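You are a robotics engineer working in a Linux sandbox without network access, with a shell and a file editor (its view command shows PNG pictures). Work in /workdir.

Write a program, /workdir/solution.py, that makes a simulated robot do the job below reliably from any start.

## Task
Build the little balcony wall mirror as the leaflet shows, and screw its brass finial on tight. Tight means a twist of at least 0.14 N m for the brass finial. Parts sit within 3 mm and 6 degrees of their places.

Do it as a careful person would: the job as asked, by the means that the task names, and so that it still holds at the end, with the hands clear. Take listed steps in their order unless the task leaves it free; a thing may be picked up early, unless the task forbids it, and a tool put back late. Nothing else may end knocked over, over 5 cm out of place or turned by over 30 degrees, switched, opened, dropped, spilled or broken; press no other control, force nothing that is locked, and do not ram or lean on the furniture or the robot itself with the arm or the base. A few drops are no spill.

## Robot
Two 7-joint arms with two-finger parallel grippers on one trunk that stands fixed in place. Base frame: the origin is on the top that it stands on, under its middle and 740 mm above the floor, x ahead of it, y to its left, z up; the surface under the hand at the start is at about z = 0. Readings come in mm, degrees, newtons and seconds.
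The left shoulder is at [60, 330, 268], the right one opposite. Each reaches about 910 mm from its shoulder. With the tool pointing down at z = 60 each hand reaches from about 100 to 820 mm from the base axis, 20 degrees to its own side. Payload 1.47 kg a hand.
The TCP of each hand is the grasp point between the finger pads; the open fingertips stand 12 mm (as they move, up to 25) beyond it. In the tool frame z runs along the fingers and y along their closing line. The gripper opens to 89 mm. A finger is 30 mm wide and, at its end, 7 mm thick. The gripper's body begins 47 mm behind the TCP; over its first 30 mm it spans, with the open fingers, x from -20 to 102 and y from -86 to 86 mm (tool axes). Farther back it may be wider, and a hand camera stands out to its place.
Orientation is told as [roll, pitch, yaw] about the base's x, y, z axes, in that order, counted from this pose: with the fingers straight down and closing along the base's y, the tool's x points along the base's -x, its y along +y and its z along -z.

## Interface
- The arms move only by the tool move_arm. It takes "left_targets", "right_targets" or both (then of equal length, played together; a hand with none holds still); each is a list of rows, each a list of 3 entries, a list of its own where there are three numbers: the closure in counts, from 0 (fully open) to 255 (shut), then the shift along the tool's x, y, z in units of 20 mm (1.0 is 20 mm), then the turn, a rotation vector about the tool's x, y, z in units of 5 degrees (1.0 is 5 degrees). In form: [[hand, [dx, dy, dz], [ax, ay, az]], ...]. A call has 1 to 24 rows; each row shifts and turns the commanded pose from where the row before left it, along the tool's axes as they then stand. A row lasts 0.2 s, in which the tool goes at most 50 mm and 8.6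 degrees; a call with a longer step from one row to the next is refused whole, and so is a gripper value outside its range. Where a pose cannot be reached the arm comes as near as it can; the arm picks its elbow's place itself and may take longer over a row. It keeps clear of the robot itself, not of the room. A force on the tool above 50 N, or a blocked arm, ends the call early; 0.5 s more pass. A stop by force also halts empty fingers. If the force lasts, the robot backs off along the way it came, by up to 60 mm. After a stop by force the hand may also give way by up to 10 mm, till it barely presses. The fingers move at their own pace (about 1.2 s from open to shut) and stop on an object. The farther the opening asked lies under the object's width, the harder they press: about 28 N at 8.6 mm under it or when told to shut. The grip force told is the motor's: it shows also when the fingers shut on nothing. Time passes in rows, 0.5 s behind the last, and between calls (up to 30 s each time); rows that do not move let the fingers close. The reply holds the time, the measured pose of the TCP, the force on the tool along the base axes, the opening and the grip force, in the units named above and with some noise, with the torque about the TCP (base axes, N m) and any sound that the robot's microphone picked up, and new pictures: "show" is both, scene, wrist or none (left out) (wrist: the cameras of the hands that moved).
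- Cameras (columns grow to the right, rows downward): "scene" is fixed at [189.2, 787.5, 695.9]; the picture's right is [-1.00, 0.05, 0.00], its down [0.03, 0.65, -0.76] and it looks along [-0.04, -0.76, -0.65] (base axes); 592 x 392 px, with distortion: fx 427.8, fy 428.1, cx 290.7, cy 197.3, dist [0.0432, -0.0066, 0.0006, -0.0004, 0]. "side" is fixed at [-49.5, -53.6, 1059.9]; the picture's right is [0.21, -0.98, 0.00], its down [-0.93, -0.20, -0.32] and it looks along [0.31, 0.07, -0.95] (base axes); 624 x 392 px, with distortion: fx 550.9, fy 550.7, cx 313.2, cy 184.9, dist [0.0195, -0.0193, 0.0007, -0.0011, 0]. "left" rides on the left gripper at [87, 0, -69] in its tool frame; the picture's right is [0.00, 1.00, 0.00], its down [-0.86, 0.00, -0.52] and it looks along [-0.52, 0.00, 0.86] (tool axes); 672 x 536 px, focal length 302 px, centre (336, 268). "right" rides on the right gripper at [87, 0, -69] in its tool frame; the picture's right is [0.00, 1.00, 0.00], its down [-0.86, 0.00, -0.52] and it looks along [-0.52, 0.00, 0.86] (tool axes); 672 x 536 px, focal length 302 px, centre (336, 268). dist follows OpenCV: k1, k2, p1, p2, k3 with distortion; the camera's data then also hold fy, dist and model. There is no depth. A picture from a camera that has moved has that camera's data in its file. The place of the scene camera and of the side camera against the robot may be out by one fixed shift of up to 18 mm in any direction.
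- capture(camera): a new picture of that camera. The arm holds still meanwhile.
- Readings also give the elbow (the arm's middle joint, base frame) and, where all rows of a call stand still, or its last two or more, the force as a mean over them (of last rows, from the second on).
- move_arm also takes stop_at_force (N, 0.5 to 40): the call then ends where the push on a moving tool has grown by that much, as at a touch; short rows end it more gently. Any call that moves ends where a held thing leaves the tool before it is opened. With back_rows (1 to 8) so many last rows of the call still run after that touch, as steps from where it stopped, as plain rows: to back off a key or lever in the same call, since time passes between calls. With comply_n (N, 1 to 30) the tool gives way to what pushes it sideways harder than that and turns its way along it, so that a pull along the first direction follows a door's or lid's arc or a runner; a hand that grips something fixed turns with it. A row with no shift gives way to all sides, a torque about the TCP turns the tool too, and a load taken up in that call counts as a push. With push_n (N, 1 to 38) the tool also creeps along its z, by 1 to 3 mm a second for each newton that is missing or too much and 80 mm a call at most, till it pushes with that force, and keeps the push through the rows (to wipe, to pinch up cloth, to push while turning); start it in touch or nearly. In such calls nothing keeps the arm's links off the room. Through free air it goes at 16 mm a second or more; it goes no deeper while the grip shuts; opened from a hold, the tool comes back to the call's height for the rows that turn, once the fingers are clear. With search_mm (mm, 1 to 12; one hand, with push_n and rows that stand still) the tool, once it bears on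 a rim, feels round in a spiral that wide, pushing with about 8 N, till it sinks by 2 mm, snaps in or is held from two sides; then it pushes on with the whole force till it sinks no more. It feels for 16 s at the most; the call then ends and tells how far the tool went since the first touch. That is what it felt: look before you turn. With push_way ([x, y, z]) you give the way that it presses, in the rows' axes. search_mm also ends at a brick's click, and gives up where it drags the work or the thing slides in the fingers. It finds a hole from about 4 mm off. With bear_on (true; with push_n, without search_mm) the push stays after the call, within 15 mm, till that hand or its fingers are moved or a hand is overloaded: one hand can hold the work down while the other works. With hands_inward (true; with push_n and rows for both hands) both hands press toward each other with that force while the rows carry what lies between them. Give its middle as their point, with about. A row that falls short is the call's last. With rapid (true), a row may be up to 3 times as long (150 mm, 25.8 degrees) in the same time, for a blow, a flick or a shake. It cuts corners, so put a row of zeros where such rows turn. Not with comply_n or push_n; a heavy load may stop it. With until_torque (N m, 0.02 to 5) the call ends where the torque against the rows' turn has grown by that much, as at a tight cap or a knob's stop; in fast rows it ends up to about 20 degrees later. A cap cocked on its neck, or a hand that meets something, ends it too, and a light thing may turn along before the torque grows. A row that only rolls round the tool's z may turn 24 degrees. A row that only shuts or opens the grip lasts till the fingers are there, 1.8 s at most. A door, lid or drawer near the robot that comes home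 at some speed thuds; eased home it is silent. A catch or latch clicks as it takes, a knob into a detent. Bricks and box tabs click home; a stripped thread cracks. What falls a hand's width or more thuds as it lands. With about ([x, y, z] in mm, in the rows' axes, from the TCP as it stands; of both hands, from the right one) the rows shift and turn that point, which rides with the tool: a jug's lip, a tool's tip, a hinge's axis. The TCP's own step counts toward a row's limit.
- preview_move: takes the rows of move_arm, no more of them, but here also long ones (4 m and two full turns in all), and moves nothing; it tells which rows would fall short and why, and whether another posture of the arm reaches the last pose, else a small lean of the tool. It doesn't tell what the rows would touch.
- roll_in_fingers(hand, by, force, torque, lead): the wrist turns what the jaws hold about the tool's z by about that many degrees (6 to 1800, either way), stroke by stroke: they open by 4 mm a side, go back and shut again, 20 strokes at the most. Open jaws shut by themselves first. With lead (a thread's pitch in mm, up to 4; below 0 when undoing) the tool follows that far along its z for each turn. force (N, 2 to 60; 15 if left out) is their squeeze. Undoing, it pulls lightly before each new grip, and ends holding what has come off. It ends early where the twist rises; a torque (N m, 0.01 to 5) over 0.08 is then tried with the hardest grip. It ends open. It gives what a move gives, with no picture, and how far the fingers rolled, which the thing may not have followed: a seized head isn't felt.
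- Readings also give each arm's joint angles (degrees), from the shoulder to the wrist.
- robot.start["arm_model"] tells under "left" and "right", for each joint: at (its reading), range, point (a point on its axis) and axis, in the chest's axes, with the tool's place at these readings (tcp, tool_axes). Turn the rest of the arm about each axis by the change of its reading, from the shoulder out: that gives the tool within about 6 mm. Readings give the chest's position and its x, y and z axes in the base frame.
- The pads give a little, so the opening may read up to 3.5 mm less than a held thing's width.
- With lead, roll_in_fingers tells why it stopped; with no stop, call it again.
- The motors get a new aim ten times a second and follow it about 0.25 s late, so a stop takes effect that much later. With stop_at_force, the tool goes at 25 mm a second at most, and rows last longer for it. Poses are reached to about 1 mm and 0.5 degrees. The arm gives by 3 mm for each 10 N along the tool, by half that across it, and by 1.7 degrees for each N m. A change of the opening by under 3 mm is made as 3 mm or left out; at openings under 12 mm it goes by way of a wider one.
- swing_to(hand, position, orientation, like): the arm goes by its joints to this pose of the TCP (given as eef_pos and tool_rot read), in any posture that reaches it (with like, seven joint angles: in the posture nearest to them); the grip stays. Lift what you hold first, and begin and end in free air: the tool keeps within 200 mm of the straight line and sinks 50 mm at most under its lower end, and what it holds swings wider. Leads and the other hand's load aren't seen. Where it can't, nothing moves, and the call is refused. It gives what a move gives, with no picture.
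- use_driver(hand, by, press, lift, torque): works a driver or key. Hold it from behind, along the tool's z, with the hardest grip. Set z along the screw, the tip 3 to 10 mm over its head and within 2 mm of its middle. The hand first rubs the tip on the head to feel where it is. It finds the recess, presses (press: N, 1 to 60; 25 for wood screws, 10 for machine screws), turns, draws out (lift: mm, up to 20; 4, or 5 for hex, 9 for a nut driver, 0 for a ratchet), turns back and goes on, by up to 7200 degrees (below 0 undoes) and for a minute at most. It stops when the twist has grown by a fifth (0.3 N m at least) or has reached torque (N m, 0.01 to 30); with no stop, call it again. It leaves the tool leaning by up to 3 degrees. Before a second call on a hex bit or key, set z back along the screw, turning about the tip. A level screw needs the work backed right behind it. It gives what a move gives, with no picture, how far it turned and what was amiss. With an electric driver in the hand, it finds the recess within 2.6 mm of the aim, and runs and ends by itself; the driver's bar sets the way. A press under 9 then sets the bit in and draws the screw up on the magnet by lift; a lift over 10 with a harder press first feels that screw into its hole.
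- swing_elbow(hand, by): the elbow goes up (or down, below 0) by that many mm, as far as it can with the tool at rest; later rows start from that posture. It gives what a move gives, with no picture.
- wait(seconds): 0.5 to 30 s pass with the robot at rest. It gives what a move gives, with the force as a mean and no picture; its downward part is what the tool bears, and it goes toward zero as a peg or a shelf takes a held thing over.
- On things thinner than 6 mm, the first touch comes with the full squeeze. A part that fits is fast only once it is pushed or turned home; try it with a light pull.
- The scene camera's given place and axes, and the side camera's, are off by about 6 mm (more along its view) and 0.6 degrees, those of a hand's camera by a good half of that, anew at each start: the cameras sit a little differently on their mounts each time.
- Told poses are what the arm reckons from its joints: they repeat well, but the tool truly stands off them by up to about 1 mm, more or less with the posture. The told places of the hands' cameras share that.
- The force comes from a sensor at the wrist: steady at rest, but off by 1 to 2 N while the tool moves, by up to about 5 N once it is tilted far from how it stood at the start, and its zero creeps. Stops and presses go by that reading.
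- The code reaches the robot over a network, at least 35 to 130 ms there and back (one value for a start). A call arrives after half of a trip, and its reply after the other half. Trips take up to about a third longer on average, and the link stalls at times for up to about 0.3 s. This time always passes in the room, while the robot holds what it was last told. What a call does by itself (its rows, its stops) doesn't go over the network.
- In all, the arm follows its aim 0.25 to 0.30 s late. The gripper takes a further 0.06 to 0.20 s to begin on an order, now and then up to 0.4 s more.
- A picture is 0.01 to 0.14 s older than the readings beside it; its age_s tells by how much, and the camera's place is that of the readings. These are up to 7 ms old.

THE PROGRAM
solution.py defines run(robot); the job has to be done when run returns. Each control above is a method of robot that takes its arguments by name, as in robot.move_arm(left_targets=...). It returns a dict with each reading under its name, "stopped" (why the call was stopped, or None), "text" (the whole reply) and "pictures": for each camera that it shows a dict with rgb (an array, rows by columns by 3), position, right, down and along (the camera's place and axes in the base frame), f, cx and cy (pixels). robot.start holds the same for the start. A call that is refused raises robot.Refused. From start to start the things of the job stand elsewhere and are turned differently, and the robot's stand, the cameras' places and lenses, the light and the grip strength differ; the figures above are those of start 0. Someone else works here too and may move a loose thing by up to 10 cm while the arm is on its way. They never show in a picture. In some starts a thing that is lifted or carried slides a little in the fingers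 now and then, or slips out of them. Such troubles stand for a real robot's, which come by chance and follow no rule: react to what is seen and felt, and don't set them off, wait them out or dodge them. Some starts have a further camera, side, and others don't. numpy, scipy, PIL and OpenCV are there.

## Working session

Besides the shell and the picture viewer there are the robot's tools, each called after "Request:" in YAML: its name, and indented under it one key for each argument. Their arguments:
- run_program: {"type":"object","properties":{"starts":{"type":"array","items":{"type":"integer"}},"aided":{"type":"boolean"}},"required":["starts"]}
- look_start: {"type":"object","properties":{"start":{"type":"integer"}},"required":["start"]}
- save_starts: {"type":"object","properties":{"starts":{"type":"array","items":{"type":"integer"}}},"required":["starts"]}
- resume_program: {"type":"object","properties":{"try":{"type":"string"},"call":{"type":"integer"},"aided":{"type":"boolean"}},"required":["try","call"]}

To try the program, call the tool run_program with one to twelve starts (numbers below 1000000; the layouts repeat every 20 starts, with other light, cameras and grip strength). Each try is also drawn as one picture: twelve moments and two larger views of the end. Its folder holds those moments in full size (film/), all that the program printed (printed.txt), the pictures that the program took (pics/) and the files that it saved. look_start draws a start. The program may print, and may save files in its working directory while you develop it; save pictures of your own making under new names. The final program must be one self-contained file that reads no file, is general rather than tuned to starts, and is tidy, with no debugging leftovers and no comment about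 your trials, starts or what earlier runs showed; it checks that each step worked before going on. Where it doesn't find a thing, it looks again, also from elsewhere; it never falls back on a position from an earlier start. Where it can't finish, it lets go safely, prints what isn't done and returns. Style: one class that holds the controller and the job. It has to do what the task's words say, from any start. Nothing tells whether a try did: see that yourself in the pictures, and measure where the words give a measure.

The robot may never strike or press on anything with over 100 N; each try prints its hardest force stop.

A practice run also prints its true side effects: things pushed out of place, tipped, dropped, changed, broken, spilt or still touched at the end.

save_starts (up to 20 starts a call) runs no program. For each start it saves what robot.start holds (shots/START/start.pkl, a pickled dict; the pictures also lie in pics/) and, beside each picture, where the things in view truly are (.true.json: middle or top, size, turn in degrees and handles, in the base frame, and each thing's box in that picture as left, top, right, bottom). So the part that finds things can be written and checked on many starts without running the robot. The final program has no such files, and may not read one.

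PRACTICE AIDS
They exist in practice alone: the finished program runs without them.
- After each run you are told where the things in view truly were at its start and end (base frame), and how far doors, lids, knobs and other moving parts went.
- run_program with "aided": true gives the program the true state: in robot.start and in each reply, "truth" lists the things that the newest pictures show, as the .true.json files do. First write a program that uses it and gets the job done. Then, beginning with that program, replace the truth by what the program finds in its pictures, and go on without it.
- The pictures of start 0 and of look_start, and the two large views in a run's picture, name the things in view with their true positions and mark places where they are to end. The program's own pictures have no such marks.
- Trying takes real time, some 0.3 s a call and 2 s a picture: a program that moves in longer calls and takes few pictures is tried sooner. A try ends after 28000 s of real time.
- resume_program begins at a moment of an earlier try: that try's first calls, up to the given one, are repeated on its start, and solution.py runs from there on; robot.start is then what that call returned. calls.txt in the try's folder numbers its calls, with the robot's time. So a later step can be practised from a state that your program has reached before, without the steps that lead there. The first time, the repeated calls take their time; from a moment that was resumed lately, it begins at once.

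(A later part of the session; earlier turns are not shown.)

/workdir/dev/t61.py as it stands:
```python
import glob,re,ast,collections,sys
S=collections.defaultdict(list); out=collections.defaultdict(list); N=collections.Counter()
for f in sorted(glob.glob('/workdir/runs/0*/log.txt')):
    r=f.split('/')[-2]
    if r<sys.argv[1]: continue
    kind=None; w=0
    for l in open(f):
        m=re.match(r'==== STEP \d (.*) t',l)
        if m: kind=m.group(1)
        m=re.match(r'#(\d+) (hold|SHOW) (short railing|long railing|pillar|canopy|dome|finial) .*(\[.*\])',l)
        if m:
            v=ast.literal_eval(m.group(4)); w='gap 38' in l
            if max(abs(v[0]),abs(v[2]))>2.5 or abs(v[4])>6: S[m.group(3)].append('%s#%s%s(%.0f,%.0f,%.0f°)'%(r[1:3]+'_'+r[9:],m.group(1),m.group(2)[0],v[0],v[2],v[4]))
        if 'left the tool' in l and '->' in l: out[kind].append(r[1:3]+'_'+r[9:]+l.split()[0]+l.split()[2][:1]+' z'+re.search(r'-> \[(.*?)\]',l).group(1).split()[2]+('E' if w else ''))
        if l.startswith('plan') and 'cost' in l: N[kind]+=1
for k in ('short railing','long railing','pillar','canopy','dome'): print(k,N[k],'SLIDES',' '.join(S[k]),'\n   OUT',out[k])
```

```bash
cd /workdir && cat runs/048_start75/log.txt | head -30; cat runs/048_start75/calls.txt | tail -20; cat runs/047_start75/log.txt | head; sed -n 1,281p src/20_shapes.py
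```

```text
#39 hold short railing m0.90 s1.00 m0.89 s1.00  [0.3, -0.2, -0.1, -0.0, -0.4, -0.3] gap 6.1
#45 hold short railing m0.83 s1.00 m0.83 s1.00  [-0.0, 0.0, -0.2, 0.0, 0.2, 0.1] gap 6.1
#45 sill True 0.98 [-0.5, 0.88, 0.91, -0.02, 0.09, 0.01] z0.99
#48 hold short railing m0.83 s1.00 m0.84 s1.00  [-0.0, -0.1, -0.0, 0.0, 0.1, 0.2] gap 6.1
#48 sill True 0.99 [-0.06, 0.64, -0.3, 0.15, 0.03, 0.06] z0.69
81 142.7 s preview_move
82 144.2 s move_arm
83 144.5 s capture
84 145.4 s move_arm
85 147.8 s move_arm
86 149.3 s move_arm
87 150.7 s move_arm
88 151.8 s move_arm
89 151.9 s capture
90 152.1 s preview_move
91 152.2 s preview_move
92 153.8 s move_arm
93 156.5 s swing_to
94 157.8 s move_arm
95 157.9 s capture
96 158.1 s preview_move
97 161.3 s move_arm
98 161.4 s capture
99 161.6 s preview_move
100 162.5 s move_arm
#39 hold short railing m0.88 s1.00 m0.87 s1.00  [0.3, -0.4, -0.2, 0.2, -0.0, -0.2] gap 6.1
   #43 t156 swing_to {} -> [313.7 -57.6 210.4] F [ 0.3  0.  -0.4] gap 0.0 | stopped (left hand): the held thing left the tool; the commanded pose is now the measured one | heard: thud
# ---------------------------------------------------------------- shapes

BLUE, PINK, RED, YELLOW, BRASS, WHITE = range(6)

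# Kinds of edges. Beyond a hollow one it is darker, those at its ends tell one railing from another,
# and a painted one shows well only face on.
PLAIN, HOLLOW, END, PAINTED = range(4)


def solid(x, y, z, rounding=0.0):
    """A box by its three spans (a lone number is a span about 0), its upright corners rounded."""
    spans = np.array([(-s, s) if np.isscalar(s) else sorted(s) for s in (x, y, z)], float)
    return Record(low=spans[:, 0], high=spans[:, 1], rounding=rounding)


def rod(radius, z, x=0.0, y=0.0):
    return solid((x - radius, x + radius), (y - radius, y + radius), z, radius)


def edge(start, end, normal, colour, kind=PLAIN, spacing=3.0):
    """Samples of a sharp edge, as rows of point, direction, face normal, colour and kind.

    Seen from outside, the face lies to the left of the edge.
    """
    start, end = np.array(start, float), np.array(end, float)
    length = norm(end - start)
    count = max(2, round(length / spacing))
    return [np.r_[start + (end - start) * (i + 0.5) / count, (end - start) / length, normal, colour, kind]
            for i in range(count)]


def rectangle(x, y, z, colour, inset=1.0, spacing=3.0):
    """The four edges of a level face, short of its corners."""
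    (x0, x1), (y0, y1) = x, y
    sides = [((x0 + inset, y0), (x1 - inset, y0)), ((x1, y0 + inset), (x1, y1 - inset)),
             ((x1 - inset, y1), (x0 + inset, y1)), ((x0, y1 - inset), (x0, y0 + inset))]
    return [row for a, b in sides for row in edge((*a, z), (*b, z), UP, colour, spacing=spacing)]


def circle(radius, z, colour, face, x=0.0, y=0.0, count=16):
    """A round edge of a "top" or "bottom" face, of a "hole", or of the wall "above" or "below" it."""
    rows = []
    for angle in np.linspace(0, 2 * np.pi, count, endpoint=False):
        out = np.array([np.cos(angle), np.sin(angle), 0])
        normal, way = {"top": (UP, 1), "hole": (UP, -1), "bottom": (-UP, -1),
                       "above": (out, 1), "below": (out, -1)}[face]
        kind = HOLLOW if face == "hole" else PLAIN
        rows.append(np.r_[(x, y, z) + radius * out, way * np.cross(UP, out), normal, colour, kind])
    return rows


def flank(profile, colour, spacing=2.0):
    """Samples of a turned surface, as rows of radius, height, radial and axial normal and colour."""
    rows = []
    for a, b in zip(np.array(profile, float), np.array(profile[1:], float)):
        length = norm(b - a)
        count = max(1, round(length / spacing))
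        rows += [np.r_[a + (b - a) * (i + 0.5) / count, (b - a)[::-1] * (1, -1) / length, colour]
                 for i in range(count)]
    return rows


def surface(solids, spacing):
    """Points all over the solids."""
    clouds = []
    for box in solids:
        grids = [np.linspace(a, b, int((b - a) / spacing) + 2) for a, b in zip(box.low, box.high)]
        points = np.stack(np.meshgrid(*grids), -1).reshape(-1, 3)
        points = points[((points == box.low) | (points == box.high)).any(1)]
        core = np.clip(points[:, :2], box.low[:2] + box.rounding, box.high[:2] - box.rounding)
        out = points[:, :2] - core
        points[:, :2] = core + out * np.minimum(1, box.rounding / (norm(out, axis=1, keepdims=True) + 1e-9))
        clouds.append(points)
    return np.vstack(clouds)


def turned(profile):
    angles = np.linspace(0, 2 * np.pi, 16, endpoint=False)
    return np.array([(r * np.cos(a), r * np.sin(a), z) for r, z in profile for a in angles])


def shape(colour, solids, edges, flanks=(), hull=None, period=360):
    """Solids block sight and motion, the hull spans what shows the colour, the look repeats by the period.

    Riders are other shapes, each with its pose on this one.
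    """
    hull = surface(solids, 400.0) if hull is None else hull
    return Record(colour=colour, solids=solids, edges=np.array(edges), flanks=np.array(flanks).reshape(-1, 5),
                  hull=hull, middle=(hull.min(0) + hull.max(0)) / 2, points=surface(solids, 10.0), period=period,
                  riders=[])


def sill_shape():
    """The origin is on the table under the stud; the wall stands on the side of +y."""
    rows = rectangle((-85, 85), (-58, 36), 18, BLUE, inset=5, spacing=4.5)
    rows += rectangle((-72, 72), (26.2, 34), 118, BLUE, spacing=6)
    rows += edge((-12, 25, 118), (-12, -9, 118), UP, BLUE) + edge((12, -9, 118), (12, 25, 118), UP, BLUE)
    rows += edge((-11, -9.9, 118), (11, -9.9, 118), UP, BLUE)
    for s in (-1, 1):
        low, high = (22, 114)[::s]
        rows += edge((s * 72, 26.2, low), (s * 72, 26.2, high), (0, -1, 0), BLUE, spacing=6)
        rows += edge((s * 72, 34, low), (s * 72, 34, high), (s, 0, 0), BLUE, spacing=6)
        rows += edge((-s * 60, -40 + s * 3.35, 18), (s * 60, -40 + s * 3.35, 18), UP, BLUE, HOLLOW)
        rows += edge((s * 78.4, -40 + s * 2, 18), (s * 78.4, -40 - s * 2, 18), UP, BLUE, HOLLOW)
        rows += circle(3.8, 18, BLUE, "hole", s * 46, -18, 12)
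        for x in (-66, 66):
            front, back = (19, -35)[::s]
            rows += edge((x + s * 3.3, front, 18), (x + s * 3.3, back, 18), UP, BLUE, HOLLOW)
            rows += edge((x - s * 2, -16 + s * 36.3, 18), (x + s * 2, -16 + s * 36.3, 18), UP, BLUE, HOLLOW)
    body = [solid(85, (-58, 36), (0, 18), 4), solid(72, (26.2, 34), (18, 118)), solid(12, (-9.9, 26.2), (108, 118))]
    return shape(BLUE, body + [rod(3, (118, 176))], rows, flank([(3, 142), (3, 174)], BRASS), surface(body, 400.0))


def railing_shape(half, notches, depth, period):
    """The origin is under the middle; the notches are open at the top, or at the bottom."""
    ends = np.sort(np.r_[-half, half, np.add(notches, 4.7), np.add(notches, -4.7)]).reshape(-1, 2)
    tops, feet = (ends, [(-half, half)]) if depth[1] > 19 else ([(-half, half)], ends)
    rows = []
    for span in tops:
        rows += rectangle(span, (-3, 3), 38, PINK, inset=0.8, spacing=2)
    for s in (-1, 1):
        for a, b in feet:
            a, b = (b - 1, a + 1)[::s]
            rows += edge((a, s * 3, 0), (b, s * 3, 0), (0, s, 0), PINK)
            rows += edge((b, s * 3, 8.2), (a, s * 3, 8.2), (0, s, 0), PINK, PAINTED, 2)
            rows += edge((a, s * 3, 10.4), (b, s * 3, 10.4), (0, s, 0), PINK, PAINTED, 2)
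        for a, b in tops:
            a, b = (a + 1, b - 1)[::s]
            rows += edge((a, s * 3, 38), (b, s * 3, 38), (0, s, 0), PINK)
            rows += edge((a, s * 3, 34.3), (b, s * 3, 34.3), (0, s, 0), PINK, PAINTED, 2)
        rows += edge((s * half, -2 * s, 0), (s * half, 2 * s, 0), (s, 0, 0), PINK, spacing=0.6)
        rows += edge((s * half, -2 * s, 38), (s * half, 2 * s, 38), UP, PINK, spacing=0.8)
        for side in (-1, 1):
            low, high = (1, 37)[::s * side]
            rows += edge((s * half, side * 3, low), (s * half, side * 3, high), (s, 0, 0), PINK)
            rows += edge((s * half, side * 3, high), (s * half, side * 3, low), (0, side, 0), PINK)
            low, high = (depth[0] + 2, depth[1] - 2)[::s * side]
            for x in np.subtract(notches, s * 3.4):
                rows += edge((x, side * 3, high), (x, side * 3, low), (0, side, 0), PINK, spacing=1.5)
    posts = np.sort(np.r_[-half, half, np.add(notches, 3.4), np.add(notches, -3.4)]).reshape(-1, 2)
    rail = solid(half, 3, (0, 19) if depth[1] > 19 else (19, 38))
    rows = [np.r_[row[:10], END] if abs(row[4]) > 0.5 else row for row in rows]
    return shape(PINK, [solid(span, 3, depth) for span in posts] + [rail], rows, period=period)


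def pillar_shape():
    """The origin is at the end of the lower tenon."""
    flanks = flank([(8.5, 10), (8.5, 18)], YELLOW, 1.0) + flank([(8.5, 100), (8.5, 108)], YELLOW, 1.0)
    flanks += flank([(6.8, 34), (6.8, 84)], YELLOW, 4.0)
    rows = circle(8.5, 9, YELLOW, "above", count=24) + circle(8.5, 109, YELLOW, "top", count=24)
    rows += circle(8.5, 109, YELLOW, "below") + circle(8.5, 9, YELLOW, "bottom")
    for z in (51, 67):
        rows += circle(7.0, z - 1.1, YELLOW, "below") + circle(7.0, z + 1.1, YELLOW, "above")
    solids = [rod(3.5, (0, 118)), rod(6.7, (9, 109)), rod(8.5, (9, 19)), rod(8.5, (99, 109))]
    return shape(YELLOW, solids, rows, flanks, turned([(8, 9), (8, 109)]), period=0)


def canopy_shape():
    """The origin is under the stud's hole; the pillars' holes lie on the side of -y."""
    rows = rectangle((-80, 80), (-50, 36), 10, RED, inset=5) + rectangle((-27, 27), (-27, 27), 22, YELLOW, spacing=2)
    rows += circle(3.35, 22, YELLOW, "hole")
    for s in (-1, 1):
        rows += [np.r_[row[:10], PLAIN] for row in circle(4.4, 10, RED, "hole", s * 46, -18)]
    plate = solid(80, (-50, 36), (0, 10), 4)
    return shape(RED, [plate, solid(27, 27, (10, 22))], rows, hull=surface([plate], 400.0))


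def dome_shape():
    """The origin is under the hole."""
    angles = np.radians(np.arange(3, 76, 3))
    profile = list(zip(24.8 * np.cos(angles), 8.8 + 19.6 * np.sin(angles)))
    rows = circle(3.35, 26.9, WHITE, "hole") + circle(24.8, 11, WHITE, "above", count=48)
    rows += circle(24.9, 10.5, WHITE, "top", count=48)
    solids = [rod(24.2, (4, 10.5)), rod(18, (0, 22)), rod(8, (0, 26))]
    return shape(WHITE, solids, rows, flank(profile, WHITE, 0.5), turned(profile + [(18, 0)]), period=0)


def finial_shape():
    """The origin is under the hole."""
    profile = [(10.1, 0.6), (10.1, 13.2), (4.3, 17.5), (7, 21.5), (1, 32)]
    flanks = flank(profile[:2], BRASS, 0.8) + flank([(6.7, 22), (1.5, 31.1)], BRASS, 0.8)
    rows = circle(10.1, 0.1, BRASS, "above", count=32) + circle(10.1, 0.1, BRASS, "bottom", count=20)
    rows += circle(10.1, 13.6, BRASS, "top", count=32) + circle(7, 21.5, BRASS, "bottom", count=12)
    solids = [rod(10.1, (0, 13.6)), rod(4.3, (13, 26)), rod(1, (26, 32))]
    return shape(BRASS, solids, rows, flanks, turned(profile), period=0)


def tray_shape(x, y, pegs=()):
    rims = [solid(x, (s * (y - 5), s * y), (0, 13)) for s in (-1, 1)]
    rims += [solid((s * (x - 5), s * x), y, (0, 13)) for s in (-1, 1)]
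    rows = rectangle((-x, x), (-y, y), 13, WHITE, inset=14, spacing=6)
    return shape(WHITE, [solid(x, y, (0, 5))] + rims + [rod(2.5, (0, 12), *peg) for peg in pegs], rows, period=180)


def leaflet_shape():
    """The origin is in the middle of the lower edge, with z out of the printed face."""
    corners = [(-210, 190, 0), (-210, 0, 0), (210, 0, 0), (210, 190, 0)]
    rows = [row for a, b in zip(corners, corners[1:]) for row in edge(a, b, UP, WHITE, spacing=6)]
    return shape(WHITE, [solid(210, (0, 313), (-100, 0))], rows, hull=surface([solid(210, (0, 313), 1)], 400.0))


SHAPES = {
    "leaflet": leaflet_shape(),
    "railing tray": tray_shape(105, 90),
    "canopy tray": tray_shape(105, 100, [(55, -62), (-55, 62)]),
    "sill": sill_shape(),
    "canopy": canopy_shape(),
    "long railing": railing_shape(78, [-66, 66], (0, 19), 180),
    "short railing": railing_shape(36, [-24], (19, 38), 360),
    "pillar": pillar_shape(),
    "dome": dome_shape(),
    "finial": finial_shape(),
}
TRAYS = ("railing tray", "canopy tray")
RAILINGS = ("long railing", "short railing")
PAIRS = ("short railing", "pillar")

# Kinds that may be taken for each other are sorted out together; earlier families mask the later ones.
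FAMILIES = [("leaflet",), ("sill",), TRAYS, ("canopy",), RAILINGS, ("pillar",), ("dome",), ("finial",)]

# The ways in which a thing can rest on a floor at z = 0.
POSTURES = {kind: [frame()] for kind in SHAPES}
POSTURES["leaflet"] = [frame(roll=58)]
POSTURES["pillar"] = [frame((0, 0, 2)), frame((0, 0, 8.5), pitch=90)]
POSTURES["finial"] += [frame((0, 0, 10.1), pitch=90), frame((0, 0, 14.4), pitch=112)]
POSTURES["long railing"] += [frame((0, 0, 3), roll=90)]
POSTURES["short railing"] += [frame((0, 0, 3), roll=roll) for roll in (90, -90)]


def with_riders(model, riders):
    hull = np.vstack([model.hull] + [carry(seat, rider.hull) for seat, rider in riders])
    return Record(**{**vars(model), "riders": riders, "hull": hull})


@functools.lru_cache(maxsize=None)
def likenesses(kind):
    """The turns about its own z after which a thing looks the same."""
    return [frame(yaw=angle) for angle in range(0, 360, SHAPES[kind].period or 15)]


def fingertip(gap):
    """How far the fingertips stand beyond the TCP."""
    return np.sqrt(55.0 ** 2 - (gap / 2 - 8.9) ** 2) - 30.0


def gripper_solids(gap):
    """Fingers, links and the front of the body, then the rest of the hand, in the tool's frame."""
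    tip, half = fingertip(gap), gap / 2
    solids = [solid(20.5, 49.5, (-78, -47), 10)]
    for s in (-1, 1):
        solids += [solid(15, (s * half, s * (half + 7)), (tip - 39, tip)),
                   solid(12, (s * (half + 7), s * (half + 13.5)), (tip - 39, tip - 9)),
                   solid(14, (s * (half + 2), s * (half + 18)), (-48, tip - 39)),
                   solid(8, (s * (half + 18), s * (54 + 0.38 * gap)), (-50 - 0.42 * gap, tip - 49))]
    rest = [solid(26, 50, (-120, -78), 12), solid(38, 48, (-165, -120), 25), rod(43, (-290, -165)),
            solid((-55, -25), 16, (-123, -80)), solid((72, 111), 15, (-100, -61)), solid((30, 75), 6, (-128, -90))]
    return solids, rest


def distance(points, box):
    """From each point to the solid; below 0 inside it."""
    out = np.maximum(box.low - points, points - box.high)
    flat = out[:, :2] + box.rounding
    side = norm(np.maximum(flat, 0), axis=1) + np.minimum(flat.max(1), 0) - box.rounding
    both = np.stack([side, out[:, 2]], 1)
    return norm(np.maximum(both, 0), axis=1) + np.minimum(both.max(1), 0)


def hidden(eye, points, solids, margin):
    """Which points the solids, grown by the margin, hide from the eye."""
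    rays = eye - points
    rays[np.abs(rays) < 1e-9] = 1e-9
    blocked = np.zeros(len(points), bool)
    for box in solids:
        grow = margin - np.array([0.3, 0.3, 0]) * box.rounding * (margin < 0)
        a, b = (box.low - grow - points) / rays, (box.high + grow - points) / rays
        enter, leave = np.minimum(a, b).max(1), np.maximum(a, b).min(1)
        blocked |= (leave > np.maximum(enter, 0)) & (enter < 1)
    return blocked
```

```bash
cd /workdir && cat dev/t30.py; cat dev/t62.py; cat dev/ed.py; cat dev/lib2.py | head -60; python3 dev/t61.py 30 2>&1 | tail -30
```

```text
# offline: plan + route for all steps
exec(open('/workdir/dev/t18.py').read().split("if __name__")[0])
END={4:-750,5:-750,6:-650,9:-650,1:-650,12:-650,13:-700,14:-650,15:-750,16:-780,17:-780,18:-780,2:-700,3:-780,7:-700,8:-750}
def put(b,h,P,j=None):
    j=joints_for(b.arms[h],P) if j is None else j
    b.readings[h+'_eef_pos']=P[:3,3]; b.readings[h+'_tool_rot']=Rotation.from_matrix((P@FINGERS_DOWN)[:3,:3]).as_euler('xyz',degrees=True); b.readings[h+'_joint angles']=j
def go(b,h,G):
    t0=time.time()
    try: z,f,l=b.route(h,G,0)
    except RuntimeError:
        print('   NOWAY',h,b.tool(h)[:3,3],b.angles(h),G[:3,3],round(heading_of(G)),joints_for(b.arms[h],G))
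        put(b,h,G); return 'NOWAY'
    a=f.pose[0,3]-b.tool(h)[0,3]; put(b,h,G,joints_for(b.arms[h],G,l.joints))
    return ('(%d+%.0f+%.0f)'%(z,a,l.pose[0,3]-G[0,3]) if a>1 or l.pose[0,3]-G[0,3]>1 or z>330 else '')+('!%.0fs'%(time.time()-t0) if time.time()-t0>5 else '')
def walk(b,first=0):
    out=[]; T0=time.time(); notes=[]
    def park(h):
        P=tool_pose((400,max(SIDES[h]*560,b.table_end+140),480),180)
        if apart(b.tool(h),P)[0]>10: r=go(b,h,P); 'NOWAY' in r and notes.append('parkNOWAY')
    b.park=park
    for i,st in enumerate(STEPS):
        th=b.loose(st.kind)[0]; o=''
        for rep in range(4 if i>=first else 0):
            try: p,direct=b.choose(st,th); h=p.hand
            except RuntimeError as e: o+='FAIL'; break
            park(OTHER[h]); b.readings[h+'_finger_gap']=p.grasp.width+16
            o+='%s%s%.0f'%(h[0],'' if direct else '*',p.cost)+go(b,h,shifted(p.tool,UP*110))
            hold=inverse(p.grasp.tool); th.carrier=h; old=th.pose; th.pose=hold; b.readings[h+'_finger_gap']=p.grasp.width; put(b,h,shifted(p.tool,UP*75),joints_for(b.arms[h],shifted(p.tool,UP*75),b.angles(h)))
            if direct: L=next(b.seatings(h,st,th,hold,p.grasp.width,-1.5)); o+='a%d'%L.arc if i==7 else ''
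            else:
                Ls=best_of(b.landings(h,th,b.free_spots(h,th),np.inf,hold,p.grasp.width),24)
                k=next((k for k,L in enumerate(Ls) if b.leads_on(h,st,L.tool@hold)),None); L=Ls[k or 0]; o+='[%s %s t%.0f]'%(k,(L.tool@hold)[:3,3].round().astype(int).tolist(),tilt_of(L.tool@hold))
            o+='>'+go(b,h,shifted(L.tool,UP*(st.entry+70 if direct else 80)))+' '
            if direct: break
            th.carrier=None; th.pose=b.settled(th.kind,L.tool@hold)
        out.append(o); th.carrier='sill'; th.pose=st.seat
    return '|'.join(out)+' %s %.0fs'%(notes or '',time.time()-T0)
if __name__=='__main__':
  for s in map(int,sys.argv[1].split(',')):
    b=layout(s); b.table_end=END.get(s,-700)
    print(s,walk(b,int(sys.argv[2]) if len(sys.argv)>2 else 0),flush=True)
# share of upright railings dropped round the sill for which a plan exists
exec(open("/workdir/dev/t30.py").read().split("\nif __name__")[0])
rng=np.random.default_rng(1); k=sys.argv[1]+' railing'; cases=[]
while len(cases)<24:
    s=int(rng.integers(20)); b=layout(s); b.table_end=END.get(s,-700); th=b.loose(k)[0]; b.things=[t for t in b.things if t.kind!=k or t is th]
    p=carry(b.sill.pose,(rng.uniform(-150,150),rng.uniform(-120,120),0)); th.pose=frame((p[0],p[1],0),yaw=rng.uniform(0,360))
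    c=clearance(carry(th.pose,SHAPES[k].points)+UP,0.,b.scenery(th)+b.stand())
    if 2<c<35: cases.append((b,th,c))
base=list(SPARE_GRASPS[k]); half=SHAPES[k].hull[:,0].max()
def extra(xs,leans,z=30,bite=9): return [grasp(BY_FACES,(e*x,0,z),h,l*s,bite,cost=3) for x in xs for e in(-1,1) for h in ((0,180) if k[0]=='s' else (0,)) for l in leans for s in (-1,1)]
for name,more in (('base',[]),('ends',extra((half-8,),(0,20,35))),('steep',extra((half-8,),(0,20,35,50,62))),('steep+',extra((half-8,),(0,20,35,50,62))+extra((half-2,),(0,20,35,50,62),34,4))):
    SPARE_GRASPS[k]=base+more; o=''; t0=time.time()
    for b,th,c in cases:
        o+='.X'[not any(next(b.plans(h,STEPS[0 if k[0]=='s' else 2],th,TOPPLING),None) for h in SIDES)]
    print(name,o,o.count('X'),'%.0fs'%(time.time()-t0),flush=True)
print([round(c) for b,th,c in cases])
def sub(path,old,new):
    path='/workdir/src/'+[f for f in __import__('os').listdir('/workdir/src') if f.startswith(path)][0] if path[0].isdigit() else path
    s=open(path).read(); assert s.count(old)==1,(path,old,s.count(old)); open(path,'w').write(s.replace(old,new))
import glob,pickle,sys,time
exec(compile(''.join(open(f).read() for f in sorted(glob.glob('/workdir/src/*.py'))),'all_src','exec'))
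exec('def overlay'+open('/workdir/dev/lib.py').read().split('def overlay')[1].split('def loadview')[0])
np.set_printoptions(precision=2,suppress=True,linewidth=170)
def runviews(run,only=None):
    run=glob.glob('/workdir/runs/'+run)[0]
    V=pickle.load(open(run+'/views.pkl','rb')); out={}
    F=sorted((f for f in glob.glob(run+'/pics/*.png') if not f.split('/')[-1].startswith('000')),key=lambda f:int(f.split('/')[-1].split('_')[0]))
    if len(F)!=len(V): print('count mismatch',len(F),len(V))
    for (n,d),f in zip(V.items(),F[-len(V):] if len(F)>len(V) else F):
        if only is not None and n not in only: continue
        im=cv2.imread(f)
        if im is None: continue
        rgb=im[...,::-1]
        out[n]=Record(**d,rgb=rgb,n=n,image=cv2.GaussianBlur(np.float32(rgb*d['gains']),(0,0),0.6),run=run.split('/')[-1])
    return out
def builder(v,state='before'):
    st=pickle.load(open('/workdir/shots/0/start.pkl','rb'))
    b=MirrorBuilder(Record(start=st)); b.readings.update(getattr(v,'readings',{}))
    if not hasattr(v,'readings'):
        o=OTHER[v.hand]; b.readings[o+'_eef_pos']=[300,SIDES[o]*480,440]; b.readings[o+'_joint angles']=joints_for(b.arms[o],tool_pose((300,SIDES[o]*480,440),180))
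    if state:
        L=getattr(v,state,v.before)
        sill=[p for k,p,c,t in L if k=='sill']
        for k,p,c,t in L:
            b.things.append(Record(kind=k,pose=inverse(v.tool)@p if c in SIDES else inverse(sill[0])@p if c else p,carrier=c,trust=t,lead=0.0))
    return b
def show(b,v,things,size=(480,400),label='',**k):
    return overlay(v,[(b.shape_of(t.kind),b.place_of(t),b.blockers(v,[t])) for t in things],size,label,**k)
short railing 0 SLIDES  
   OUT []
long railing 0 SLIDES  
   OUT []
pillar 0 SLIDES  
   OUT []
canopy 0 SLIDES  
   OUT []
dome 0 SLIDES  
   OUT []
```

```bash
cd /workdir && cat dev/t61.py; python3 dev/t61.py 030 2>&1 | tail -30 | cut -c1-900; (timeout 500 python3 dev/t30.py 0,1,2,3,4,5,6,7,8,9 > /tmp/base_a.txt &  timeout 500 python3 dev/t30.py 10,11,12,13,14,15,16,17,18,19 > /tmp/base_b.txt; wait); cat /tmp/base_a.txt /tmp/base_b.txt
```

```text
import glob,re,ast,collections,sys
S=collections.defaultdict(list); out=collections.defaultdict(list); N=collections.Counter()
for f in sorted(glob.glob('/workdir/runs/0*/log.txt')):
    r=f.split('/')[-2]
    if r<sys.argv[1]: continue
    kind=None; w=0
    for l in open(f):
        m=re.match(r'==== STEP \d (.*) t',l)
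        if m: kind=m.group(1)
        m=re.match(r'#(\d+) (hold|SHOW) (short railing|long railing|pillar|canopy|dome|finial) .*(\[.*\])',l)
        if m:
            v=ast.literal_eval(m.group(4)); w='gap 38' in l
            if max(abs(v[0]),abs(v[2]))>2.5 or abs(v[4])>6: S[m.group(3)].append('%s#%s%s(%.0f,%.0f,%.0f°)'%(r[1:3]+'_'+r[9:],m.group(1),m.group(2)[0],v[0],v[2],v[4]))
        if 'left the tool' in l and '->' in l: out[kind].append(r[1:3]+'_'+r[9:]+l.split()[0]+l.split()[2][:1]+' z'+re.search(r'-> \[(.*?)\]',l).group(1).split()[2]+('E' if w else ''))
        if l.startswith('plan') and 'cost' in l: N[kind]+=1
for k in ('short railing','long railing','pillar','canopy','dome'): print(k,N[k],'SLIDES',' '.join(S[k]),'\n   OUT',out[k])
short railing 418 SLIDES 32_17#56h(-2,0,8°) 38_43#504h(-4,3,17°) 38_43#613h(-1,3,7°) 38_43#675h(-1,4,3°) 38_44#52h(-1,10,8°) 38_44#58h(1,15,-3°) 38_44#64h(-4,-1,13°) 39_44#58h(-1,-3,7°) 39_44#112S(1,4,-4°) 40_60#385S(5,4,-4°) 40_61#102h(-1,5,-2°) 40_64#58h(-0,3,-1°) 40_64#109S(-2,-2,8°) 40_70#111S(-6,10,23°) 41_44#205S(-16,24,63°) 41_69#224S(11,24,-0°) 42_44#156h(0,4,-0°) 42_69#55h(0,3,-2°) 43_61#55h(-2,5,2°) 43_61#124S(1,-3,2°) 46_72#43h(-2,5,10°) 46_75#50h(-4,3,13°) 46_81#78h(-1,-3,3°) 46_81#83S(2,3,-3°) 
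   OUT ['38_43#618s z379.3', '41_44#111s z136.1', '42_44#152m z344.5E', '42_63#181s z214.7', '42_66#128m z31.7E', '43_66#92m z66.', '46_75#94s z212.', '46_77#121s z383.7E']
long railing 117 SLIDES 40_64#225h(-3,9,10°) 40_64#231h(-1,7,8°) 46_66#624S(-3,-2,6°) 46_66#818S(0,7,3°) 46_66#823h(-2,-4,1°) 46_66#985S(2,5,-1°) 46_66#987h(-2,-5,1°) 46_66#1346S(1,8,0°) 46_66#1348h(-2,-5,1°) 46_66#1540S(1,6,1°) 46_66#1707S(-1,5,4°) 46_66#1709h(-2,-5,1°) 46_66#1739S(-1,23,26°) 46_66#1741h(-1,-10,0°) 
   OUT ['36_39#131s z141.7', '41_70#286s z126.4', '42_70#246s z159.8E', '43_70#245m z42.', '46_66#236s z375.2E', '46_66#265s z378.6E', '46_76#368s z295.5E']
pillar 216 SLIDES 32_1#188h(0,3,0°) 32_14#208h(13,11,-49°) 32_14#215h(-17,6,64°) 32_16#296h(13,15,-50°) 32_16#316h(-0,-3,1°) 32_16#321h(0,10,-2°) 32_3#229h(11,4,-41°) 32_7#188h(13,11,-51°) 32_7#195h(-14,1,48°) 
   OUT []
canopy 55 SLIDES 32_1#417h(0,4,-2°) 32_17#269h(1,4,-3°) 38_55#291h(1,4,-3°) 38_59#242h(1,3,-3°) 39_55#244h(1,3,-2°) 40_60#603h(1,3,-2°) 40_60#607h(0,3,-1°) 40_70#287h(1,3,-2°) 
   OUT ['39_44#382m z99.5', '39_44#403m z99.1']
dome 153 SLIDES 32_13#294h(-7,12,17°) 32_13#556h(3,0,-12°) 32_7#326h(-7,12,14°) 32_7#672h(-15,19,91°) 
   OUT []
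0 l5> |l6> |l6> |l2> |l2> |r3> |l9> |r*35[1 [152, -14, 10] t90]> l*20[0 [460, 128, 4] t28]> l7a220>   23s
1 l4> |l5> |l5> |l3> |l3> |r1> |l19> |l*33[0 [168, 4, 10] t90]> l*21[0 [513, 254, 4] t28]> l8a220>   24s
2 l5> |l5> |l6> |l2> |l4> |r3> |r17(139+0+60)>(104+60+0) |l*27[0 [416, 280, 10] t90]> l*20[0 [400, 272, 4] t28]> l8a220>   26s
3 l4> |l7> |l5> |l2> |l3> |r3> |r17> |r*21[0 [327, -564, 5] t30]> r8a220>   21s
4 l5> |l10> |l5> |l3> |l2> |r3> |r17> |l12a220>   15s
5 l5> |l*8[0 [340, 550, 0] t0]> l4> |l6> |l3> |l3> |r2> |r17> |l11a220>   22s
6 l5> |l7> |l6> |l2> |l3> |r2> |l7> |l*18[0 [400, 202, 5] t30]> l7a220>   18s
7 l4> |l6> |l5> |l2> |l2> |r2> |l6> |r*39[0 [160, 16, 10] t90]>(106+60+0) l*20[0 [164, 7, 4] t28]> l8a220>   31s
8 l7> |l*7[0 [440, 250, 0] t0]> l4> |l6> |l6> |l3> |r3> |l8> |r*37[0 [340, -514, 10] t90]> r*19[0 [344, -523, 4] t28]> r7a220>   35s
9 l4> |l5> |l5> |l2> |l2> |r2> |l26> |l*32[0 [394, 198, 10] t90]>(179+60+0) l*17[0 [387, 186, 5] t30]> l8a220>   28s
10 l4> |l6> |l5> |l2> |l2> |r2> |l8> |l*32[0 [380, 104, 10] t90]> l*17[0 [373, 116, 5] t30]> l7a220>   25s
11 l5> |l8> |l6> |l2> |l3> |r2> |l7> |l*32[0 [468, 166, 10] t90]> l*18[0 [473, 196, 5] t30]> l7a220>   25s
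12 l5> |l5> |l6> |l4> |l4> |r3> |r14>(102+60+0) |l*21[0 [420, 322, 4] t28]> l9a215>   30s
13 l5> |l5> |l5> |l2> |l3> |r2> |l7> |l*20[0 [493, 184, 4] t28]> l7a220>   19s
14 l4> |l*7[0 [460, 250, 0] t0]> l4> |l5> |l3> |l4> |r1> |l8> |l*29[0 [428, 296, 10] t90]> l*17[0 [424, 303, 5] t30]> l7a220>   33s
15 l5> |l6> |l5> |l4> |l2> |r3> |r20> |r*33[0 [172, -24, 10] t90]> l*17[0 [184, 3, 5] t30]> l8a220>   22s
16 l7> |l*7[0 [400, 340, 0] t0]> l8> |l5> |l1> |l2> |r3> |r19> |r*37[0 [424, -120, 10] t90]> r*19[0 [436, -113, 4] t28]> r8a220>   31s
17 l4> |l5> |l6> |l2> |l2> |r2> |r17> |r*40[0 [312, -574, 10] t90]> r*18[0 [327, -564, 5] t30]> r9a218>   24s
18 l4> |l5> |l5> |l2> |l2> |r3> |l12> |r*20(137+0+60)[0 [327, -564, 5] t30]> r9a220>   23s
19 l4> |l5> |l5> |l2> |l2> |r2> |l10> |r*38[0 [332, -494, 10] t90]> r*19[0 [347, -484, 5] t30]> r9a218>   29s
```

```bash
cd /workdir && grep -n -A14 'STEP 6' runs/046_start79/log.txt | cut -c1-330 | head -40; cat src/35_arms.py
```

```text
147:==== STEP 6 dome t545
148-plan right seat dome [ 216.7 -244.3    5.4] y6.0 t0.2 10.4s 4 previews cost 13.2 tool [ 209.9 -245.    32.4] hd -174 lean -10 local [ 6.8  0.  27.1]
149-plan left seat dome [ 216.7 -244.3    5.4] y6.0 t0.2 5.3s 6 previews cost 10.8 tool [ 216.7 -244.3   31. ] hd -189 lean 0 local [ 0.   0.  25.6]
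150-#438 review left 0.1s: leal:0.96 rait:0.79 cant:0.99(e3,-0,0) sils:0.77 domd:0.89 finf:0.95
151-#441 review left 0.3s: leal:0.96 rait:0.79 cant:0.99(e3,-0,0) sils:0.77 domd:0.86 finf:0.87
152-#448 hold dome m0.60 s1.00 m0.61 s1.00  [0.1, 0.7, 0.3, 0.1, 0.2, -0.0] gap 50.3
153-   #451 t587 move_arm {} -> [ 215.9 -244.1  163.8] F [ 0.1 -1.   0. ] gap 50.3 | None | left hand out of reach, approached as far as the arm can: row 4 (row 4: the arm would meet the other arm; short by 25.0 mm and 0.0 degrees)
154-SETBACK #451 RuntimeError: the left hand falls short | add add add insert line_up travel move play
155-   #452 t589 move_arm {'stop_at_force': 10} -> [ 215.9 -244.1  173.8] F [ 0.1 -0.8  0. ] gap 50.3 | None | left hand out of reach, approached as far as the arm can: row 3 (row 3: the arm would meet the other arm; short by 5.0 mm and 0.0 degrees)
156:==== STEP 6 dome t589
157-   #455 t591 move_arm {} -> [ 215.9 -244.1  173.7] F [ 0.  -0.8 -0.1] gap 50.3 | None | left hand out of reach, approached as far as the arm can: row 1 (row 1: the arm would meet the other arm; short by 25.0 mm and 0.0 degrees)
158-SETBACK #455 RuntimeError: the left hand falls short | add add add insert line_up travel move play
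159-   #456 t592 move_arm {'stop_at_force': 10} -> [ 215.9 -244.1  173.7] F [ 0.1 -0.7  0. ] gap 50.3 | None | left hand out of reach, approached as far as the arm can: row 1 (row 1: the arm would meet the other arm; short by 5.0 mm and 0.0 degrees)
160:==== STEP 6 dome t592
161-#457 hold dome m0.55 s1.00 m0.59 s1.00  [0.0, -0.0, 0.1, 0.0, 0.3, -0.0] gap 50.3
162-leads_on True [420.2  80.1   0.2] y45.0 t0.8 1.2s
163-   #460 t594 move_arm {} -> [ 215.9 -244.1  173.7] F [ 0.1 -0.7  0.1] gap 50.3 | None | left hand out of reach, approached as far as the arm can: row 1 (row 1: the arm would meet the other arm; short by 21.0 mm and 0.0 degrees)
164-SETBACK #460 RuntimeError: the left hand falls short | add add add fetch set_aside travel move play
165-   #461 t595 move_arm {'stop_at_force': 10} -> [ 215.9 -244.1  173.7] F [ 0.2 -0.9 -0.1] gap 50.3 | None | left hand out of reach, approached as far as the arm can: row 1 (row 1: the arm would meet the other arm; short by 5.0 mm and 0.0 degrees)
166:==== STEP 6 dome t595
167-#462 hold dome m0.56 s1.00 m0.59 s1.00  [-0.0, 0.0, 0.0, 0.0, 0.0, -0.0] gap 50.3
168-leads_on True [419.8  79.9   0.2] y-135.0 t0.8 1.1s
169-   #465 t598 move_arm {} -> [ 215.9 -244.1  173.7] F [ 0.1 -0.8  0. ] gap 50.3 | None | left hand out of reach, approached as far as the arm can: row 1 (row 1: the arm would meet the other arm; short by 21.0 mm and 0.0 degrees)
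170-SETBACK #465 RuntimeError: the left hand falls short | add add add fetch set_aside travel move play
171-   #466 t599 move_arm {'stop_at_force': 10} -> [ 215.9 -244.1  173.7] F [ 0.1 -0.8 -0.1] gap 50.3 | None | left hand out of reach, approached as far as the arm can: row 1 (row 1: the arm would meet the other arm; short by 5.0 mm and 0.0 degrees)
172:==== STEP 6 dome t599
173-#467 hold dome m0.56 s1.00 m0.60 s1.00  [-0.0, -0.0, -0.0, 0.0, -0.0, -0.0] gap 50.3
174-leads_on True [419.9  79.8   0.2] y-105.0 t0.8 1.1s
175-   #470 t602 move_arm {} -> [ 215.9 -244.1  173.7] F [ 0.  -0.8  0. ] gap 50.3 | None | left hand out of reach, approached as far as the arm can: row 1 (row 1: the arm would meet the other arm; short by 21.0 mm and 0.0 degrees)
176-SETBACK #470 RuntimeError: the left hand falls short | add add add fetch set_aside travel move play
177-   #471 t603 move_arm {'stop_at_force': 10} -> [ 215.9 -244.1  173.7] F [ 0.  -0.7  0. ] gap 50.3 | None | left hand out of reach, approached as far as the arm can: row 1 (row 1: the arm would meet the other arm; short by 5.0 mm and 0.0 degrees)
178:==== STEP 6 dome t603
179-#472 hold dome m0.56 s1.00 m0.61 s1.00  [0.0, -0.0, -0.0, 0.1, -0.0, -0.0] gap 50.3
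180-leads_on True [420.   79.8   0.2] y-75.0 t0.8 1.1s
181-   #475 t606 move_arm {} -> [ 215.9 -244.1  173.7] F [ 0.2 -0.9  0.1] gap 50.3 | None | left hand out of reach, approached as far as the arm can: row 1 (row 1: the arm would meet the other arm; short by 21.0 mm and 0.0 degrees)
182-SETBACK #475 RuntimeError: the left hand falls short | add add add fetch set_aside travel move play
183-   #476 t606 move_arm {'stop_at_force': 10} -> [ 215.9 -244.1  173.7] F [ 0.1 -0.7  0. ] gap 50.3 | None | left hand out of reach, approached as far as the arm can: row 1 (row 1: the arm would meet the other arm; short by 5.0 mm and 0.0 degrees)
184:==== STEP 6 dome t606
185-#477 hold dome m0.55 s1.00 m0.59 s1.00  [-0.0, 0.0, 0.0, -0.0, 0.0, 0.0] gap 50.3
186-leads_on True [420.1  79.8   0.2] y-45.0 t0.8 1.1s
# ---------------------------------------------------------------- arms

SIDES = {"left": 1, "right": -1}
OTHER = {"left": "right", "right": "left"}


def arm_chain(start, hand):
    """The arm's joints and tool at the start, in the base frame."""
    model, chest = start["arm_model"][hand], pose_of(start["chest position"], start["chest axes"])
    tool = pose_of(model["tcp"], model["tool_axes"])
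    axes = np.array(model["axis"]) @ chest[:3, :3].T
    return Record(at=np.array(model["at"]), limits=np.array(model["range"]), points=carry(chest, model["point"]),
                  axes=axes / norm(axes, axis=1, keepdims=True), tool=chest @ tool, side=SIDES[hand])


def arm_at(arm, angles):
    """The tool's pose, and each joint's point and axis."""
    turn, shift, points, axes = np.eye(3), np.zeros(3), [], []
    for point, axis, angle in zip(arm.points, arm.axes, np.radians(angles - arm.at)):
        points.append(turn @ point + shift)
        axes.append(turn @ axis)
        turn = turn @ cv2.Rodrigues(axis * angle)[0]
        shift = points[-1] - turn @ point
    pose = np.eye(4)
    pose[:3, :3], pose[:3, 3] = turn, shift
    return pose @ arm.tool, np.array(points), np.array(axes)


def joints_for(arm, pose, near=None):
    """Joint angles that reach the pose well inside their ranges, or None: elbow up, unless near others."""
    if near is not None:
        return solve_joints(arm, pose, near, 0)
    way = bearing(carry(pose, (0, 0, -200)) - arm.points[0])
    roll = 180 - arm.side * (way - bearing(pose[:3, 1]) + 90)
    for swing in (0, -1, 1):
        seed = [-arm.side * way + 45 * swing, -17, -30 * swing, 120, 50 * swing, 75, wrapped(roll - 60 * swing)]
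        angles = solve_joints(arm, pose, seed, 20)
        if angles is not None and arm_at(arm, angles)[1][3, 2] > 330:
            return angles
    return None


def descent(arm, pose, height):
    """The joint angles at the pose after coming down to it from that height, or None."""
    angles = joints_for(arm, shifted(pose, UP * height))
    for share in (0.5, 0.0):
        angles = None if angles is None else joints_for(arm, shifted(pose, UP * height * share), angles)
    return angles


def roll_left(arm, pose):
    """How far the last joint alone can turn the tool on clockwise from this pose."""
    angles, way = joints_for(arm, pose), np.sign(arm.axes[6] @ arm.tool[:3, 2])
    return 0.0 if angles is None else ((arm.limits[6] - angles[6]) * way).max()


def solve_joints(arm, pose, seed, relaxing):
    """For the first so many steps the spare freedom straightens the arm and draws it from its limits."""
    low, high = (arm.limits + (5, -5)).T
    angles = np.array(seed, float)
    for step in range(40):
        tool, points, axes = arm_at(arm, angles)
        miss = np.r_[(pose[:3, 3] - tool[:3, 3]) / 300, cv2.Rodrigues(pose[:3, :3] @ tool[:3, :3].T)[0].ravel()]
        if step >= relaxing and norm(miss) < 1e-3:
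            return angles
        slopes = np.vstack([np.cross(axes, tool[:3, 3] - points).T / 300, axes.T])
        ease = (np.clip(angles, low + 15, high - 15) - angles - angles * (0, 0, 0.1, 0, 0.1, 0, 0)) * (step < relaxing)
        free = np.ones(7)
        for _ in range(2):
            solver = (slopes * free).T @ inverse(slopes * free @ slopes.T + 1e-3 * np.eye(6))
            change = np.degrees(solver @ miss) + ease * free - solver @ slopes @ (ease * free)
            free = 1.0 * ((angles > low) | (change > 0)) * ((angles < high) | (change < 0))
            if free.all():
                break
        angles = np.clip(angles + change * 25 / max(25, np.abs(change).max()), low, high)
    return None


def limbs(arm, angles):
    """Upper arm and forearm as obstacles."""
    points = arm_at(arm, angles)[1]
    obstacles = []
    for a, b in (points[[1, 3]], points[[3, 5]]):
        slope = np.degrees(np.arccos((b - a)[2] / norm(b - a)))
        obstacles.append((frame(a, 0, slope, bearing(b - a)), [rod(65, (-50, norm(b - a) + 50))]))
    return obstacles


@functools.lru_cache(maxsize=None)
def hand_cloud(gap):
    """Points all over the hand, each with the room that it wants: fingers may pass closer than the rest."""
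    near, rest = gripper_solids(gap)
    fingers, body = surface(near[1:], 5.0), surface(near[:1] + rest, 12.0)
    return np.vstack([fingers, body]), np.r_[np.zeros(len(fingers)), np.full(len(body), 3.0)]


def clearance(points, margins, obstacles, enough=40.0):
    """The least room between the points, less their margins, and the obstacles: pairs of pose and solids."""
    least, widest, columns = enough, np.max(margins), np.ascontiguousarray(points.T)
    for pose, solids in obstacles:
        local = (pose[:3, :3].T @ (columns - pose[:3, 3:])).T
        low, high = local.min(0), local.max(0)
        for box in solids:
            if np.maximum(box.low - high, low - box.high).max() < least + widest:
                least = min(least, (distance(local, box) - margins).min())
    return least
```

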